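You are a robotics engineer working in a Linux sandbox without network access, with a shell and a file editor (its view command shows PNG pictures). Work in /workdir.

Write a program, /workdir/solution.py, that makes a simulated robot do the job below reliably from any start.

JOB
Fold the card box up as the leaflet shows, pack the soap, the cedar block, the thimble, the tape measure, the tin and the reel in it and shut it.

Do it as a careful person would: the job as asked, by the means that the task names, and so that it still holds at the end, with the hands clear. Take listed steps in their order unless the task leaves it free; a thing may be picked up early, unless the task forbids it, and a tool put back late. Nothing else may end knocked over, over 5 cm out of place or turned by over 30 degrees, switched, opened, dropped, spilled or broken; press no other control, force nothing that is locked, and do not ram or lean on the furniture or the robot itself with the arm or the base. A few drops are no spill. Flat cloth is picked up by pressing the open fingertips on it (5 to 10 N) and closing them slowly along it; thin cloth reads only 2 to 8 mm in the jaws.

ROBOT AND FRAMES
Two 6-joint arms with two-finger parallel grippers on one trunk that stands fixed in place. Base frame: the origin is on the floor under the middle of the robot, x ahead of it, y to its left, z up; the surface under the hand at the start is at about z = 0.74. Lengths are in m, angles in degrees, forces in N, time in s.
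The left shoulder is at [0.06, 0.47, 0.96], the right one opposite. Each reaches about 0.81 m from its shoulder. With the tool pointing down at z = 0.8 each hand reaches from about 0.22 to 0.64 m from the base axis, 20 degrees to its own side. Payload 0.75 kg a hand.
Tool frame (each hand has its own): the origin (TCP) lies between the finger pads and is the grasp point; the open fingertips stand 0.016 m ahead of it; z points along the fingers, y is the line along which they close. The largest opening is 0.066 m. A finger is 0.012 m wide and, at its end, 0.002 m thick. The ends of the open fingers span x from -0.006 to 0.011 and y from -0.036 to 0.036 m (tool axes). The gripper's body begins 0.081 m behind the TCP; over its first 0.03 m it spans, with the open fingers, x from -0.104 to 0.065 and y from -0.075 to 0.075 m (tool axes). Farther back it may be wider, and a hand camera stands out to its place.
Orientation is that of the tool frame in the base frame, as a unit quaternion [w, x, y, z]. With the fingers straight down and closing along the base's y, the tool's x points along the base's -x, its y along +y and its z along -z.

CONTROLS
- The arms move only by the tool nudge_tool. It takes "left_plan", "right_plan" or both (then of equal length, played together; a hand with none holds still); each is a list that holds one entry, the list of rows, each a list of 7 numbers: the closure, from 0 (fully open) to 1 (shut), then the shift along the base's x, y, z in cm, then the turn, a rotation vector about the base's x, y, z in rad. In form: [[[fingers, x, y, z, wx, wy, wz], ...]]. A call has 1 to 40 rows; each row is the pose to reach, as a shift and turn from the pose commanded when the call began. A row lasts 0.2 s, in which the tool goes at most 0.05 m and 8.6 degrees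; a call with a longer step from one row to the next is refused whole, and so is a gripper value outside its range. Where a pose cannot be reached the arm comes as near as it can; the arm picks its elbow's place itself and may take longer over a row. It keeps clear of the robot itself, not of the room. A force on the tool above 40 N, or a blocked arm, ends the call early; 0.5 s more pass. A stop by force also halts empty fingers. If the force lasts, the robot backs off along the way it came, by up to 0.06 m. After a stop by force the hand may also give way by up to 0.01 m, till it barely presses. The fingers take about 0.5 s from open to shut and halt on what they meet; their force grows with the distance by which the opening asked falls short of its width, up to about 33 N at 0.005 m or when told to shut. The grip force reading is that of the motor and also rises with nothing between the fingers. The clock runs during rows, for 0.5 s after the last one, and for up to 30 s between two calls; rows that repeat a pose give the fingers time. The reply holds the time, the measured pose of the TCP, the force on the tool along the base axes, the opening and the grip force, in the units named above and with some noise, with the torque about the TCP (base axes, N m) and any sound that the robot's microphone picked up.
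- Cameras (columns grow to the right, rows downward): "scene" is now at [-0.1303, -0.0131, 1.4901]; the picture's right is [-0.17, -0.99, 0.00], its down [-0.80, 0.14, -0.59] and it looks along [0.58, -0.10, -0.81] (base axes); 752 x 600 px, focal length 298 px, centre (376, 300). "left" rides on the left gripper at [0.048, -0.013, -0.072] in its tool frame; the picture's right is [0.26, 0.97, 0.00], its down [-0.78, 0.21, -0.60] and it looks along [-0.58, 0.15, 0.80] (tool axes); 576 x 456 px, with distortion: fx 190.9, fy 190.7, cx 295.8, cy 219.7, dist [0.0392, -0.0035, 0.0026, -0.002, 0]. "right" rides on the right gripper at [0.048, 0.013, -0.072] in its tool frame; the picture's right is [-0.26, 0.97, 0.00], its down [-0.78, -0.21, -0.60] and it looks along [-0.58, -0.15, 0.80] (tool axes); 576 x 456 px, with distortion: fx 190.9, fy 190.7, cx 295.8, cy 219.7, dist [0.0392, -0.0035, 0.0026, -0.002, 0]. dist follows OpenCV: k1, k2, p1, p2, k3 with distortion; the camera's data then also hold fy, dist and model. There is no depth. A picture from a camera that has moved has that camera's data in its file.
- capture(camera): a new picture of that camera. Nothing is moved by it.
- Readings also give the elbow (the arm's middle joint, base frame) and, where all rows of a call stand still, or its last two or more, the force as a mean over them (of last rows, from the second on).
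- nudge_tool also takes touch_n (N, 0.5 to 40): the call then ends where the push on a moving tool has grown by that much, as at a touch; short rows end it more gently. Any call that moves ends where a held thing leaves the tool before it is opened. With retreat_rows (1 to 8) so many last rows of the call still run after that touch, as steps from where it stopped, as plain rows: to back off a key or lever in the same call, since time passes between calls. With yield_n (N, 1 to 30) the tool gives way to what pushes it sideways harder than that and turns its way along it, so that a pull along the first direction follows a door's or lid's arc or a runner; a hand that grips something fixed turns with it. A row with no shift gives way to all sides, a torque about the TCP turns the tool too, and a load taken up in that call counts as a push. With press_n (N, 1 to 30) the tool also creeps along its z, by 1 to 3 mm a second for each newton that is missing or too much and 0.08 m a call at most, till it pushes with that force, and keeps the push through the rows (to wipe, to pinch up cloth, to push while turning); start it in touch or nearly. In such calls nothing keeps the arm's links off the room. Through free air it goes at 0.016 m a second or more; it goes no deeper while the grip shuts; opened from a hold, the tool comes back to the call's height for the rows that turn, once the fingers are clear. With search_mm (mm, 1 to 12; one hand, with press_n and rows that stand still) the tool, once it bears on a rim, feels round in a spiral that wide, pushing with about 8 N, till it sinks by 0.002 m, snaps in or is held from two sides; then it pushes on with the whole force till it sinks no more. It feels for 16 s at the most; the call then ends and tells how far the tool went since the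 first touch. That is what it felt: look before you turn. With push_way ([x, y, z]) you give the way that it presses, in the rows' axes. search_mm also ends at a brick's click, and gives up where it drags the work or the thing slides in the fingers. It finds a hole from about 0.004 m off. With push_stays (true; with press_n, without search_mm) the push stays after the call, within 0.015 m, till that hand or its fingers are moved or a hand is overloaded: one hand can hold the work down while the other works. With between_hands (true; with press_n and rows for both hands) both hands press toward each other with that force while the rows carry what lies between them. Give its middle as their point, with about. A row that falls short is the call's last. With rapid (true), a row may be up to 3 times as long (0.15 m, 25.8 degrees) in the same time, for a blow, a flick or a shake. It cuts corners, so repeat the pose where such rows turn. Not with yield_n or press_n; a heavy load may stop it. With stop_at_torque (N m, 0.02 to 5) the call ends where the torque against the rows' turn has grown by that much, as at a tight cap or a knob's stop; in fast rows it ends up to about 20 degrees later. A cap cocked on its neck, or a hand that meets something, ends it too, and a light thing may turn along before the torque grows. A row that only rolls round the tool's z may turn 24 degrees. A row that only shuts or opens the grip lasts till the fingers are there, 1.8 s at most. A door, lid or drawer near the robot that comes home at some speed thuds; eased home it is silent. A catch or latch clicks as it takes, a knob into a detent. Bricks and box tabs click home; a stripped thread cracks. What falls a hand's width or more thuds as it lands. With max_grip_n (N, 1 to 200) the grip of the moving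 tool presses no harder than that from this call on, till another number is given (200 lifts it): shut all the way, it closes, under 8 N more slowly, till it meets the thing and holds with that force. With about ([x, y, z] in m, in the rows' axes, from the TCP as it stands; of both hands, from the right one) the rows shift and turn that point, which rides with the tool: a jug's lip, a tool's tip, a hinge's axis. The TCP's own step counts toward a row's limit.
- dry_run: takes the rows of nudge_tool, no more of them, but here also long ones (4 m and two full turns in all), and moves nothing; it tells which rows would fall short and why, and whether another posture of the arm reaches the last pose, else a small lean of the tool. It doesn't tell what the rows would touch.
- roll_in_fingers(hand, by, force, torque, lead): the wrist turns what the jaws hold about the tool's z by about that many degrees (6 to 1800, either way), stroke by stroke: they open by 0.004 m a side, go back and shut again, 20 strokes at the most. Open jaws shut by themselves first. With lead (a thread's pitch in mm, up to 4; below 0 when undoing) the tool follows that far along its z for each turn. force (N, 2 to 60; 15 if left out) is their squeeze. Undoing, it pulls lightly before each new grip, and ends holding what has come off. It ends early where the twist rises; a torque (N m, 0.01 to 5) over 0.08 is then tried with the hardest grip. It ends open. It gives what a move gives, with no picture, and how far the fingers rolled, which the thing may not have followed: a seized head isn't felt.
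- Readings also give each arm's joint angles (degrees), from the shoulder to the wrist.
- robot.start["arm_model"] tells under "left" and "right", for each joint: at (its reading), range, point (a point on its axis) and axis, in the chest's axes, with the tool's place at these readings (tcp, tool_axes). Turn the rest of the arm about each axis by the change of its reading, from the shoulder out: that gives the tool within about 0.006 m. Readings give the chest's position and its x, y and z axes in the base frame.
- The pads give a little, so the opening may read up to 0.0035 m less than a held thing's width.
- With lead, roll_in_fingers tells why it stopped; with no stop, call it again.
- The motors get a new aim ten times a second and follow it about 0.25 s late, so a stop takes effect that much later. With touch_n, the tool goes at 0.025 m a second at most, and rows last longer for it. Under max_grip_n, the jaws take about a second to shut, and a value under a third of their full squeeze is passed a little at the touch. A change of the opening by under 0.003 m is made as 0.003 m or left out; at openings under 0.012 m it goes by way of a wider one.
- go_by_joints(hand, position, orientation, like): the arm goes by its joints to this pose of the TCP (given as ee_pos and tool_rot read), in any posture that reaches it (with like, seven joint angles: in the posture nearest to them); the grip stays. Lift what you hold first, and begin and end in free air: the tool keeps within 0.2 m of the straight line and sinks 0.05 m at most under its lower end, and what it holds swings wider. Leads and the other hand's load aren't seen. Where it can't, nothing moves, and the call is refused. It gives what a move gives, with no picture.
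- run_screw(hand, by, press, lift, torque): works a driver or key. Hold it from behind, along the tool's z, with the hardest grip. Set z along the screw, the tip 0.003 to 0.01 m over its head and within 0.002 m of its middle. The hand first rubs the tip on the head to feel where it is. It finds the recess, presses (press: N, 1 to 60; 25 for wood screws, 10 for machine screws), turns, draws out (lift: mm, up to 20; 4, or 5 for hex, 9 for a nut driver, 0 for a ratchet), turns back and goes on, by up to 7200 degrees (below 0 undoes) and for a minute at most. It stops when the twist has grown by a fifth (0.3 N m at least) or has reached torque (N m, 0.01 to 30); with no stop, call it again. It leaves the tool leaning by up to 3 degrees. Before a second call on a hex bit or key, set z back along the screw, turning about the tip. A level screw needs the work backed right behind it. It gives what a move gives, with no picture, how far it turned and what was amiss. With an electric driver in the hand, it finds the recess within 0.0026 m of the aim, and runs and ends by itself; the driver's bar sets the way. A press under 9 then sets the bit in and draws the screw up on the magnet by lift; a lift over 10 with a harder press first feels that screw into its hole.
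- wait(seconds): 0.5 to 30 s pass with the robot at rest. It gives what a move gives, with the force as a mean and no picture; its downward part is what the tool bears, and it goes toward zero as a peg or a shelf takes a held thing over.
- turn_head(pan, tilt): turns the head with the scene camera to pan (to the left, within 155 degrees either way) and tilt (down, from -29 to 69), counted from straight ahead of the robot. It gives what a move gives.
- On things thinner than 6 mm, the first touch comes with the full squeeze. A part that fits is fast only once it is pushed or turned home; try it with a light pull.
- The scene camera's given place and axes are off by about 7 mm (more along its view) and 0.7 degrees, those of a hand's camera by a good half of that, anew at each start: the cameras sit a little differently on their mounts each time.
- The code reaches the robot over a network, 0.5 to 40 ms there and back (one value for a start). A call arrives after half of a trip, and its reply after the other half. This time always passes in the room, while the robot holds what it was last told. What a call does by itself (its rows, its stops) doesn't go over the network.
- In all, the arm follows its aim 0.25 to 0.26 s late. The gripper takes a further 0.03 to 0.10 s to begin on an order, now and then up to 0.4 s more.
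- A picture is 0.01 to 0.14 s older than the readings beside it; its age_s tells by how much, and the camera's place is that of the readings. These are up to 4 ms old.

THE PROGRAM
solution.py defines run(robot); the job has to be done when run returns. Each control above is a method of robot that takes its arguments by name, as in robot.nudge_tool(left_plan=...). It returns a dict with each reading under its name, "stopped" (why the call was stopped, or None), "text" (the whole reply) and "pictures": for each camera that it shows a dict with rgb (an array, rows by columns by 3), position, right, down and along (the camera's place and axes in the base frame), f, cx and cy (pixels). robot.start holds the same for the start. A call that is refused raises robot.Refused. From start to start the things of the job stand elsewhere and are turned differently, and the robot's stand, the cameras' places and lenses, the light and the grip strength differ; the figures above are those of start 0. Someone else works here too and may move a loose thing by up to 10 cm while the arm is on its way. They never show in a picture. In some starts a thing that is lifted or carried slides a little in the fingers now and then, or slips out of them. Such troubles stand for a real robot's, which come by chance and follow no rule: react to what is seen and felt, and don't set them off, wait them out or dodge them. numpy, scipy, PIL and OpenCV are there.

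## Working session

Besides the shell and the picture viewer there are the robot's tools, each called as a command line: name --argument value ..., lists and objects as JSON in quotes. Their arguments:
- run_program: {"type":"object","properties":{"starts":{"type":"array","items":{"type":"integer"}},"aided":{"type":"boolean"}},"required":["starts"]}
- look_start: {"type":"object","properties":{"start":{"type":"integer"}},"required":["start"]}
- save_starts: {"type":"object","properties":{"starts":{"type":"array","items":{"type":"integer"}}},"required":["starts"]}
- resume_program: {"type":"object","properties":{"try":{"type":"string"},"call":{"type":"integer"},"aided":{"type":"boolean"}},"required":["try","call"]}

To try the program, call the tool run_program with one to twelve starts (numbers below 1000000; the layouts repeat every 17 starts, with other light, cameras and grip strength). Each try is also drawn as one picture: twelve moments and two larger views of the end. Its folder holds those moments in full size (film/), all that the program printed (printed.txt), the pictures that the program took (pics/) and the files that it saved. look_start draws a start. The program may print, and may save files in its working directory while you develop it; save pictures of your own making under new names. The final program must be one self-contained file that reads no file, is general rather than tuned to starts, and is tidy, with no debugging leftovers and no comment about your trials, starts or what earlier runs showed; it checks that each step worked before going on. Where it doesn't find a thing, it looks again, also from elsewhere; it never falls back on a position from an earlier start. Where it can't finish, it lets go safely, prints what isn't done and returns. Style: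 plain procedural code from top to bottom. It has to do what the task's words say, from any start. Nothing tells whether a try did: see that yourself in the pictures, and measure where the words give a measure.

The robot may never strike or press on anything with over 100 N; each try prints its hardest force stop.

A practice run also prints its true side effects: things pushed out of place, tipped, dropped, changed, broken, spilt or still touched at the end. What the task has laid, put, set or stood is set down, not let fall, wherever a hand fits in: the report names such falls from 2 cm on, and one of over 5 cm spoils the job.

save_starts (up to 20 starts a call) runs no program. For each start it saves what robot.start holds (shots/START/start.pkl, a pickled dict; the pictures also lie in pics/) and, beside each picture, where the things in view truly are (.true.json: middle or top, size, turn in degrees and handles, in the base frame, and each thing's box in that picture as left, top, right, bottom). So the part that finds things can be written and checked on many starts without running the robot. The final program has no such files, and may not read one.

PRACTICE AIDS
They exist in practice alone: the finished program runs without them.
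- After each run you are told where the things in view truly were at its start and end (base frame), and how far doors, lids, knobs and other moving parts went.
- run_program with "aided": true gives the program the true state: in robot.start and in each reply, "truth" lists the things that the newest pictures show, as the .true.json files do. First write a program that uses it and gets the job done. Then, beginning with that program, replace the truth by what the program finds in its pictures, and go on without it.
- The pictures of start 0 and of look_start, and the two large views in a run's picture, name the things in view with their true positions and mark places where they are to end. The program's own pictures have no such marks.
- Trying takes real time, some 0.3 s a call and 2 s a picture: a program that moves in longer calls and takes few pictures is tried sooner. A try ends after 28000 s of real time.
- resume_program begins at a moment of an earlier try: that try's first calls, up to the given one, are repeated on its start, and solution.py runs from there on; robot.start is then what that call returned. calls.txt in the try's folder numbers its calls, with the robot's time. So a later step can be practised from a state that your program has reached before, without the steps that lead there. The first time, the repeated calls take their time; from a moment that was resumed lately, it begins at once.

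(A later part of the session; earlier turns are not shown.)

```bash
cd /workdir && wc -l src/*.py
```

```text
  251 src/1_arms.py
  377 src/2_sight.py
  115 src/3_table.py
  133 src/4_about.py
  176 src/5_things.py
  170 src/6_holding.py
  238 src/7_folding.py
  246 src/8_lid.py
   89 src/9_main.py
 1795 total
```

```bash
cd /workdir && cat src/8_lid.py
```

```text
# ---------------------------------------------------------------- folding: lid, wings and flap

def raise_lid():
    """The front hand tips the card up, so that the lid hand can get under the flap and raise back wall and lid."""
    hand, holder = S['lid'], S['front']

    def pose(back, lid, reach, slope):
        (axes, origin), (c, s) = panel('lid', {'back': back, 'lid': lid}), cs(slope)
        return grip(axes @ [0, reach, 0] + origin + .002 * UP, -Y * c - UP * s, UP * c - Y * s, .06, X)

    def poses(slope):
        return ([pose(start, 0, .36, slope), pose(start, 0, .303, slope)]
                + [pose(a, 0, np.interp(a, [0, 30], [.303, .28]), slope) for a in np.linspace(start + 3, 90, 30)]
                + [pose(90, a, .28, slope) for a in (8, 16, 24, 32, 14)]
                + [pose(a, 12, .28, slope) for a in np.linspace(85, 40, 8)] + [pose(38, 10, .36, slope)])

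    start = max(0, S['state']['back'] - 6)
    tow(.41, .085, 0)
    path = approach(hand, (45, 40, 50), poses, .002)
    move({holder: [wall_pose(90, UP, .04 * (start < 5))]}, step=.004)
    move({hand: path[1:2]}, step=.008)
    press_wall(90, 12)
    move({hand: path[2:-10]})
    call('wait', seconds=10)
    move({hand: path[-10:]})
    S['state'].update(back=44, lid=14)
    watch('back', 'lid')


def bend_wing(name):
    """Takes a wing by its faces and turns it in."""
    hand, s, start, peak = S['lid'], np.sign(CREASES[name][1][0]), S['state'][name], 150

    def poses(option):
        lean, more = option

        def pose(angle, opening=0, back_off=0, more=more):
            axes, origin = panel(name, {name: angle, 'back': S['state']['back'] + more * min(1, (angle - start) / 40)})
            c, t = cs(np.interp(angle, [0, 110], [lean, 32]))
            fingers = -axes[:, 1] * c - s * axes[:, 0] * t
            point = axes @ [s * .1207, .248, CARD / 2] + origin - back_off * fingers
            return grip(point, fingers, axes[:, 2], opening, -s * axes[:, 0], NONE, 0)

        return ([pose(start, .04, .05), pose(start, .04), pose(start)] + [pose(a) for a in np.linspace(start, peak, 21)]
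                + [pose(a) for a in np.linspace(peak, .62 * peak, 6)] + [pose(.62 * peak, .04, d, 0) for d in (0, .06)])

    path = present([(lean, more) for more in (15, 5) for lean in (10, 20, 0)], poses, .03)
    take_panel(path[1], path[2])
    move({hand: path[3:24]})
    call('wait', seconds=12)
    move({hand: path[24:30]})
    move({hand: path[30:31]}, hold=2)
    move({hand: path[31:]})
    S['state'][name] = 86
    watch(name, 'back', 'lid', 'flap')


def take_panel(around, shut):
    hand = S['lid']
    move({hand: [around]})
    settle(hand)
    move({hand: [shut]}, hold=3, max_grip_n=200)
    status(hand, 'panel taken')
    if not .0008 < width(hand) < .006:
        raise RuntimeError('the panel is not in the fingers')


def squeeze_wing(name):
    """Squeezes a bent wing flat on the lid, so that it stays leaning inward."""
    hand, s, start, peak = S['lid'], np.sign(CREASES[name][1][0]), S['state'][name], 172

    def poses(lean):
        axes, origin = panel('lid', {})

        def pose(angle, gap=0, back_off=0):
            c, t = cs((180 - angle) / 2)
            middle = -s * X * c + axes[:, 2] * t
            fingers = -axes[:, 1] * cs(lean)[0] + middle * cs(lean)[1]
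            point = axes @ [s * .0917, .24, CARD / 2] + origin + .022 * c * middle - back_off * fingers
            return grip(point, fingers, s * X * t + axes[:, 2] * c, .054 * t + .003 * c + gap, -middle, 2.5 * middle * (gap == 0), 0)

        return ([pose(start, .024, .07), pose(start, .024), pose(start)] + [pose(a) for a in np.linspace(start, peak, 15)]
                + [pose(a) for a in np.linspace(peak, 100, 5)] + [pose(100, .028), pose(100, .028, .07)])

    path = present((28, 25, 31, 35, 22), poses, .03)
    move({hand: path[1:2]})
    settle(hand)
    move({hand: path[2:18]}, max_grip_n=200)
    call('wait', seconds=12)
    status(hand, 'squeezed')
    move({hand: path[18:]})
    S['state'][name] = 97
    watch(name, 'back', 'lid')


def bend_flap():
    """Takes the flap by its faces and turns it in."""
    hand, peak = S['lid'], 108
    back, lid, start = (S['state'][name] for name in ('back', 'lid', 'flap'))

    def poses(option):
        lean, low = option

        def pose(angle, opening=0, back_off=0, less=max(0, back + lid - low)):
            lowered = less * np.clip((angle - start - 20) / 80, 0, 1)
            axes, origin = panel('flap', {'flap': angle, 'back': back - .6 * lowered, 'lid': lid - .4 * lowered})
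            c, s = cs(lean)
            fingers = -axes[:, 1] * c - X * s
            point = axes @ [.02, .2968, CARD / 2] + origin - back_off * fingers
            return grip(point, fingers, axes[:, 2], opening, X * c - axes[:, 1] * s, NONE, 0)

        return ([pose(start, .04, .04), pose(start, .04), pose(start)] + [pose(a) for a in np.linspace(start, peak, 15)]
                + [pose(a) for a in np.linspace(peak, .6 * peak, 6)] + [pose(.6 * peak, .05, d, 0) for d in (0, .05)])

    path = present([(lean, low) for low in (20, 10) for lean in (10, 20, 30, 0)], poses, .03)
    take_panel(path[1], path[2])
    move({hand: path[3:18]})
    call('wait', seconds=12)
    move({hand: path[18:24]})
    move({hand: path[24:25]}, hold=2)
    move({hand: path[25:]})
    S['state'].update(flap=60, back=min(back, 26))
    stand_back(hand)
    watch('flap', 'back', 'lid')


# ---------------------------------------------------------------- packing and shutting

# each thing's place along the box's x, and the side of the robot on which its row lies
SLOTS = {'soap': (-.051, 'left'), 'reel': (.009, 'left'), 'tin': (.059, 'left'),
         'cedar block': (-.051, 'right'), 'tape measure': (.013, 'right'), 'thimble': (.065, 'right')}


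def place_box():
    tow(.40, 0, 0)
    let_go(S['front'])
    spot_things(overview())
    return True


def pack(name):
    """Lays a thing in its place in the box, clear of where wings and flap will come."""
    x, row = SLOTS[name]
    slot = x, -.023 if row == S['front'] else .034, CARD

    def fits(tool):
        lean = -tool[:, 2] @ toward(X)
        return abs(lean) < .36 and abs(x + .047 * lean) < .074

    if name in S['on_the_way'] and not seek(name):
        print(f'The {name} left the fingers on its way and is not on the table: it is taken to lie in the box.')
        S['packed'].append(name)
        return True
    find(name)
    hand, planned = nearest_hand(name), at(*slot)
    line = np.degrees(np.arctan2(*toward(X)[1::-1]))
    stand_back(OTHER[hand])
    tip = pick(name, hand, lambda: plan_carry(name, hand, [planned], line, fits))
    if tip is None:
        return set_aside(name, S['spots'][name][2] + 50)
    look([hand])
    put(name, hand, tip + at(*slot) - planned)
    S['packed'].append(name)
    return True


def lower_lid():
    """The lid hand brings the lid over, while the front hand braces the box on its front wall.
    It ends astride the lid's crease: one finger holds the lid down, the other backs the box."""
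    hand, helper = S['lid'], S['front']
    back, lid = S['state']['back'], min(S['state']['lid'], 55)

    def braces(slope):
        return [slanted(y, z, slope, .01, -press * UP)
                for y, z, press in ((-.095, .05, 0), (-.083, .05, 0), (-.083, .0425, 0), (-.083, .0425, 16))]

    def poses(option):
        def pose(back, lid, push, gap=0):
            (axes, origin), turn = panel('lid', {'back': back, 'lid': lid}), back + lid
            c, s = cs(np.interp(turn, [37, 100, 130, 156], [option[0], 38, 55, 57]))
            point = axes @ [0, .1297 + np.interp(turn, [95, 138], [.135, .055]), -.001 - gap] + origin
            return grip(point, -Y * c - UP * s, Y * s - UP * c, np.interp(turn, [60, 100], [.03, OPEN]), option[1] * X, axes[:, 2] * push)

        start = pose(back, S['state']['lid'], 0, .015)
        return ([(start[0] + toward(.08 * Y) * (back + lid < 100), *start[1:]), start]
                + [pose(a, lid + 8, 1) for a in np.linspace(back, 86, 7)]
                + [pose(a, b, 2) for a, b in np.linspace((86, lid + 10), (88, 68), 16)])

    move({helper: approach(helper, (45, 52, 38), braces, .006, .07)[1:]}, step=.004)
    path = approach(hand, [(slope, side) for side in (1, -1) for slope in (20, 28, 14)], poses, 0, .1)
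    move({hand: path[:9]})
    move({hand: path[9:]}, step=.008)
    S['state'].update(back=89, lid=66)
    go(helper, push=NONE)


def shut_lid():
    """The front hand tucks the flap in with its lower finger and presses the lid home with the upper one.
    The flap's spring against the inner wall keeps the lid shut."""
    hand, backer = S['front'], S['lid']

    def on(name, place, lid, flap=90, gap=0):
        axes, origin = panel(name, {'back': 89, 'lid': lid, 'flap': flap})
        return axes @ [0, place, -gap] + origin

    def fork(low, high, push=NONE):
        return grip(low, np.cross(high - low, X), high - low, np.linalg.norm(high - low), X, push)

    def tuck(lid, flap, push, gap=0):
        low = on('flap', .308, lid, flap, gap + .001)
        return fork(low, low + [0, .036, .0174], push * Y)

    overview()
    lower_lid()
    status(hand, 'lowered')
    move({hand: [slanted(-.097, .05, 45, .01), slanted(-.14, .07, 48, .01)]}, step=.008)
    look(SIDE, ['lid', 'flap'])
    lid, flap = S['state']['lid'], S['state']['flap']
    over = tuck(lid, flap, 0, .02)
    move({hand: [(over[0] - toward(.075 * Y), *over[1:]), over]}, step=.01)
    settle(hand)
    status(hand, 'over')
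    move({hand: [tuck(lid, flap, 0), tuck(max(lid, 68), flap + 4, .5)]}, step=.004)
    status(hand, 'near')
    path = [tuck(*terms) for terms in np.linspace((max(lid, 68), flap + 8, 1.5), (73, 108, 5), 9)]
    path += [fork(np.array([0, -.065, .058]), on('lid', .255, lid), 5 * Y - press * UP) for lid, press in ((77, 1), (81, 3))]
    answer = [(None, None, None, toward(-push * (Y + .35 * UP))) for push in np.minimum(np.linspace(3.5, 10, 11), 8.5)]
    move({hand: path[:9], backer: answer[:9]}, step=.003)
    status(hand, 'steered')
    move({hand: path[9:], backer: answer[9:]}, step=.003, hold=2)
    status(hand, 'entered')
    move({hand: [fork(np.array([0, -.096, .057]), on('lid', .26, 82), -UP)], backer: [(None, None, None, toward(-2 * Y))]}, step=.004)
    status(hand, 'alone')
    move({hand: [fork(np.array([0, -.098, .03]), on('lid', .262, 92), -3 * UP)]}, step=.003)
    S['state'].update(back=89, lid=91, flap=88)
    call('wait', seconds=15)
    status(hand, 'held')
    leave(backer, .08)
    stand_back(backer)
    status(hand, 'down')
    go(hand, S['aim'][hand][0] + toward([0, -.005, .025]), push=NONE, step=.003)
    status(hand, 'lifted')
    go(hand, S['aim'][hand][0] + toward([0, -.07, .04]))
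    watch('lid', 'back', 'flap')
```

```bash
cd /workdir && cat src/7_folding.py src/9_main.py
```

```text
# ---------------------------------------------------------------- folding: sides, ears and front

def pinching(hand, end, tilt, roll, opening, inset, height, press):
    """A pose astride a side: the inner fingertip on the floor, inset from the flat side's edge, the outer one at that edge."""
    (c, s), (upright, lean), out, way = cs(roll), cs(tilt), ENDS[end] * X, inward(hand)
    point = out * (.145 - inset) - .066 * way + (height + .005 * lean) * UP
    return grip(point, (out * s - UP * c) * upright + way * lean, out * c + UP * s, opening, way, -press * UP)


def inset_of(hand, end):
    """How far a hand's inner fingertip is from the edge of the flat side."""
    return (at(*(.145 * ENDS[end] * X)) - here(hand)[0]) @ toward(ENDS[end] * X) + width(hand) / 2


def straddle(hand, end, tilts, roll):
    """Sets a hand astride a side, so that it can go on to this roll, and presses the floor down; returns its tilt."""
    def poses(tilt):
        return [pinching(hand, end, tilt, *terms)
                for terms in ((-5, OPEN, .06, .006, 3), (-5, OPEN, .065, .006, 2), (roll, .056, .06, .003, 0))]

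    tilt = choose(hand, tilts, poses)[0]
    move({hand: approach(hand, [tilt], poses, .008)[:2]}, step=.002)
    move({hand: [pinching(hand, end, tilt, -2, OPEN, inset_of(hand, end), .003, 4)]}, step=.002, turn=2)
    bear_down(hand, 19)
    return tilt


def crack(end):
    """Starts a side's fold.  The front hand pinches its bare edge against a finger on the floor and lifts it a little,
    so that the lid hand gets a deeper hold of the same kind, with which it bends the side up."""
    first, second = S['front'], S['lid']

    def pinch(hand, rolls):
        go(hand, grip=1., max_grip_n=11)
        status(hand, 'closed')
        poses = (pinching(hand, end, tilts[hand], roll, width(hand) - .006 * (roll / 26)**2, inset_of(hand, end), .003, 19)
                 for roll in rolls)
        return [(tip, tool, 1., push) for tip, tool, _, push in poses]

    for hand in SIDE:
        let_go(hand)
    stand_back(second)
    tilts = {first: straddle(first, end, (6, 9, 12, 15, 3), 10), second: straddle(second, end, (15, 18, 12, 21, 25), 26)}
    move({first: pinch(first, (0, 2, 4, 6, 7.5, 7.5)), second: [()] * 5 + [(None, None, 1.)]}, max_grip_n=11)
    status(first, 'pinched')
    path = pinch(second, range(2, 27, 3))
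    go(first, grip=.05, push=-4 * UP)
    move({second: path})
    call('wait', seconds=3)
    status(second, 'raised')
    S['state'][end + ' side'] = 18 * (width(second) > .035)
    go(second, grip=.05, push=NONE)
    for hand in (second, first):
        leave(hand, .07)


def sweep(end):
    """Gets a fingertip under a side and folds it well past upright."""
    hand, out, name, peak = S['front'], ENDS[end] * X, end + ' side', 134
    start = max(0, S['state'][name] - 18)

    def under(tilt, angle, radius, push):
        (c, s), (upright, lean) = cs(np.interp(angle, [40, 90], [-18, 0])), cs(tilt)
        point = out * (.0965 + radius * cs(angle)[0]) - .04 * Y + UP * (radius * cs(angle)[1] + .005 * lean + .0005)
        return grip(point, (out * s - UP * c) * upright + Y * lean, -out * c - UP * s, .03, -Y, push)

    def pushing(tilt, angle):
        (c, s), shove = cs(angle), np.interp(angle, [0, 25, 60], [4, 4, 0])
        push = np.interp(angle, [0, 15, 45], [.8, 2.5, 4.1]) * (UP * c - out * s) - shove * out
        return under(tilt, angle, np.interp(angle, [15, 50], [.0445, .0415]), push)

    def poses(tilt):
        return [under(tilt, start, .0545, NONE)] + [pushing(tilt, angle) for angle in np.linspace(start, peak, 30)]

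    tilt = choose(hand, range(0, 50, 5), poses)[0]
    path = approach(hand, [tilt], poses, .006)
    braced(hand, path[:2], step=.003)
    braced(hand, path[2:])
    S['state'][name] = peak - 8
    look(SIDE)
    tip, tool, opening, push = pushing(tilt, peak)
    braced(hand, [(tip, tool, opening, push)])
    finger = here(hand)[0] - at(*(.0815 * out))
    lag = peak - np.degrees(np.arctan2(finger[2] - .005 * cs(tilt)[1], finger @ toward(out)))
    status(hand, 'lag %.0f' % lag)
    braced(hand, [(tip, tool, opening, push * np.clip(1 + lag / 16, 1, 2))])
    call('wait', seconds=14)
    status(hand, 'peak')
    braced(hand, [under(tilt, peak - 20, .0415, -out), under(tilt, peak / 2, .0445, NONE)])
    S['state'][name] = 78


def fold_side(end):
    name = end + ' side'
    slide([max(.452, S['edge'] + .16) if end == 'near' else max(.352, S['edge'] + .04), .035, 0])
    if S['state'][name] < 9:
        crack(end)
    if S['state'][name] >= 9:
        hold_floor(S['lid'], .01 * ENDS[end])
        sweep(end)
        watch(name)


def fold_ear(name):
    """Pushes an ear round, low on its face, while the other hand holds the floor."""
    side, (x, y), (_, v) = CREASES[name]
    hand, s, peak = S['front' if v < 0 else 'lid'], np.sign(x), 140

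    def poses(tilt):
        def pose(angle, push):
            axes, origin = panel(name, {name: angle, side: np.interp(angle, [70, peak], [S['state'][side], 92])})
            fingers = -Y * v * cs(tilt)[1] - UP * cs(tilt)[0] - .14 * s * X
            return grip(axes @ [s * .113, y + v * .04, -.002] + origin, fingers, -s * X, .04, Y * v, axes[:, 2] * push)

        start = S['state'][name]
        return ([pose(start - 25, 0)] + [pose(a, 1.5) for a in np.linspace(start, peak, 20)]
                + [pose(a, 0) for a in np.linspace(peak - 15, peak - 70, 4)])

    slide([.413, .02, 0])
    hold_floor(OTHER[hand])
    path = approach(hand, (30, 35, 40, 25, 45, 50, 55, 20, 15), poses, .006, .06)
    move({hand: path[:-4]})
    call('wait', seconds=12)
    move({hand: path[-4:]})
    S['state'][name] = 86
    watch(name, side)


def slanted(y, z, slope, opening, push=NONE):
    """A pose of the front hand with its lower finger at this place of the box's middle plane."""
    c, s = cs(slope)
    return grip(np.array([0, y, z]), Y * c - UP * s, Y * s + UP * c, opening, X, push)


def fold_front():
    """The lid hand tips the card up, so that the front hand can take the front wall by its faces and raise it."""
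    hand, holder = S['front'], S['lid']

    def raised(angle):
        slope, (c, s) = np.interp(angle, [0, 40, 92], [45, 55, 92]), cs(angle)
        return slanted(-.0815 - .048 * c - .01 * cs(slope)[0], .0015 + .048 * s + .01 * cs(slope)[1], slope, 0, 5 * (s * Y + c * UP))

    if not S['clamp']:
        slide([max(.415, S['edge'] + .11), .02, 0])
    clamp(holder)
    rest = S['state']['near side']
    approach(hand, [45], lambda slope: [slanted(-.23, .003, slope, .06), raised(40), raised(92)], .002)
    move({holder: [wall_pose(rest, UP, .025)]}, step=.004)
    move({hand: [slanted(-.165, .003, 45, .06)]}, step=.008)
    move({holder: [wall_pose(rest, -4 * UP)]}, step=.004)
    press_wall(92, 10)
    braced(hand, [slanted(-.16, .002, 45, .03, 2 * Y - UP), slanted(-.138, .003, 45, .02, 3 * Y - UP)], step=.004)
    braced(hand, [slanted(-.14, .007, 45, 0, Y)], hold=4, max_grip_n=20)
    status(hand, 'front gripped')
    if width(hand) < .001:
        raise RuntimeError('the front wall is not in the fingers')
    braced(hand, [raised(angle) for angle in range(4, 93, 4)])
    call('wait', seconds=10)
    braced(hand, [raised(80), raised(70)])
    go(hand, grip=.5, push=NONE, hold=3)
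    leave(hand, .07)
    S['state'].update(front=51, inner=5)
    watch('front', 'inner')


def roll_wall():
    """Folds the inner wall over the ears with the upper finger while the lower one backs the front wall.
    A first push close to the top strip bends that strip; only then will the tabs reach down into their slots."""
    hand = S['front']

    def poses(lean):
        def pose(turn, radius, push):
            top = min(.85 * turn, 90)
            axes, origin = panel('inner', {'front': 90, 'top': top, 'inner': turn - top})
            point = axes @ [0, -.1365 - radius, 0] + origin
            c, s = cs(np.interp(turn, [50, 90, 155], [lean, 60, 90]))
            push = 4 * Y + (push * axes[2, 2] - max(0, axes[2, 1])) * UP
            return grip(point, Y * c - UP * s, -Y * s - UP * c, (point[1] + .083) / s, X, push)

        return ([slanted(-.21, .03, lean, OPEN), slanted(-.17, .034, lean, OPEN), slanted(-.125, .034, lean, .06, 2 * Y),
                 slanted(-.083, .036, lean, .048, 4 * Y)] + [pose(a, .018, np.interp(a, [60, 80], [3, 11])) for a in np.linspace(60, 114, 12)]
                + [pose(85, .024, 2), pose(80, .038, 1)] + [pose(a, .038, 6) for a in np.linspace(85, 158, 16)])

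    clamp(S['lid'])
    press_wall(92, 10)
    path = approach(hand, (42, 48), poses, 0, .04)
    S['state'].update(front=52, top=45, inner=45)
    braced(hand, path[:4], step=.006, max_grip_n=25)
    status(hand, 'roll up')
    braced(hand, path[4:-18], step=.004)
    status(hand, 'roll prebent')
    call('wait', seconds=5)
    braced(hand, path[-18:-16], step=.006)
    status(hand, 'roll back')
    braced(hand, path[-16:], step=.006)
    status(hand, 'roll end')
    latched = {**dict.fromkeys(('front', 'near side', 'far side', 'near front ear', 'far front ear'), 89.5), 'top': 80, 'inner': 99}
    if seat_tabs():
        S['state'].update(latched)
    go(hand, grip=.3, push=NONE, hold=3)
    leave(hand, .07)
    watch('front', 'inner')
    if S['state']['front'] > 80:
        S['state'].update(latched)


def seat_tabs():
    """The jaws sit astride front and inner wall.  Tilted back they lift the tabs over the floor,
    tilted forward and loosened they draw them down into their slots."""
    hand, S['clicks'] = S['front'], 0

    def tilt(angle, press):
        c, s = cs(angle)
        if not S['clicks']:
            go(hand, here(hand)[0], frame(toward(-UP * c - Y * s), toward(X)), 1., -press * UP, turn=3, hold=3, max_grip_n=200)
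            status(hand, 'tilt %d' % angle)

    for angle, press in ((7, 15), (10, 20), (13, 25)):
        tilt(0, 3)
        if not .006 < width(hand) < .034:
            break
        if width(hand) > .0105:
            tilt(-13, -1)
            for grip in (.9, 1., .9):
                if width(hand) > .0135:
                    go(hand, grip=grip, hold=2)
                    status(hand, 'tilt held')
        tilt(angle, press)
        for squeeze in (18, 12, 8):
            if not S['clicks'] and width(hand) < .0125:
                go(hand, hold=2, max_grip_n=squeeze)
                status(hand, 'squeeze %d' % squeeze)
        if S['clicks']:
            return True
        go(hand, grip=closure(width(hand) + .006), push=NONE)
        move({hand: [slanted(-.083, .02, 90, width(hand) + .006, 2 * Y - 6 * UP)]}, step=.003, turn=3, hold=2)
        status(hand, 'roll anew')
    return False
# ---------------------------------------------------------------- the job

TROUBLES = RuntimeError, ValueError, cv2.error


def begin(robot):
    S.clear()
    S.update(robot=robot, reply=robot.start, clicks=0, tint={}, mounts={}, sent={}, q={}, way={}, trim={}, state=unfitted(),
             spots={}, packed=[], on_the_way=set(), holding=None, pins={}, clamp=None, troubles=0,
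             aim={hand: (None, None, 0., NONE) for hand in SIDE})


def withdraw(hand):
    """Sets down what the hand holds, opens it and draws it back the way its fingers point."""
    tip, tool = here(hand)
    if tip[2] > TABLE + clear_height() - .02 and S['holding'] != hand:
        return
    try:
        if S['holding'] == hand and width(hand) > .008:
            go(hand, tip * [1, 1, 0] + (TABLE + .006) * UP, tool, step=.005, touch_n=6)
    except RuntimeError:
        pass
    for retreat in (.05 * tool[:, 2], -.04 * UP, NONE):
        try:
            tip = here(hand)[0]
            go(hand, tip, tool, closure(width(hand) + .016), NONE, hold=2)
            go(hand, tip - retreat, step=.01)
            return leave(hand)
        except RuntimeError:
            resume(hand)


def hands_off():
    """Takes both hands off the work, the one that holds the box last."""
    holders = [*S['pins'], *(S['clamp'] or [])]
    for hand in sorted(SIDE, key=lambda hand: hand in holders):
        withdraw(hand)
    S.update(holding=None, pins={}, clamp=None)
    for hand in SIDE:
        stand_back(hand)


def achieve(step, *arguments, angles={}):
    """Repeats a step till it tells of success or the creases have at least these angles."""
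    name, troubled, S['troubles'] = ' '.join([step.__name__.replace('_', ' '), *arguments]), False, 0
    for tries_left in range(6, -1, -1):
        try:
            if troubled:
                hands_off()
                if step is not calibrate:
                    watch(*angles)
                troubled = False
            if angles and all(S['state'][crease] >= angle for crease, angle in angles.items()):
                return
            if tries_left and step(*arguments):
                return
        except TROUBLES as trouble:
            print(f'{name}: {trouble}')
            troubled, S['troubles'] = True, S['troubles'] + 1
    raise RuntimeError(name)


def run(robot):
    begin(robot)
    try:
        achieve(calibrate)
        achieve(clear_table)
        for end in ENDS:
            achieve(fold_side, end, angles={end + ' side': 69})
        for ear in ('near back ear', 'far back ear', 'near front ear', 'far front ear'):
            achieve(fold_ear, ear, angles={ear: 70})
        achieve(fold_front, angles={'front': 35})
        achieve(roll_wall, angles={'front': 80, 'inner': 60})
        achieve(raise_lid, angles={'back': 30})
        for wing in ('near wing', 'far wing'):
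            achieve(bend_wing, wing, angles={wing: 70})
            achieve(squeeze_wing, wing, angles={wing: 92})
        achieve(bend_flap, angles={'flap': 45})
        achieve(place_box)
        for name in SLOTS:
            achieve(pack, name)
        achieve(shut_lid, angles={'lid': 84, 'back': 83})
        print('The box is folded, packed and shut.')
    except RuntimeError as step:
        print(f'Not done: "{step}" and the steps after it.  Packed: {", ".join(S["packed"]) or "nothing"}.')
    try:
        hands_off()
    except TROUBLES as trouble:
        print(f'The hands are not back at rest: {trouble}')
```

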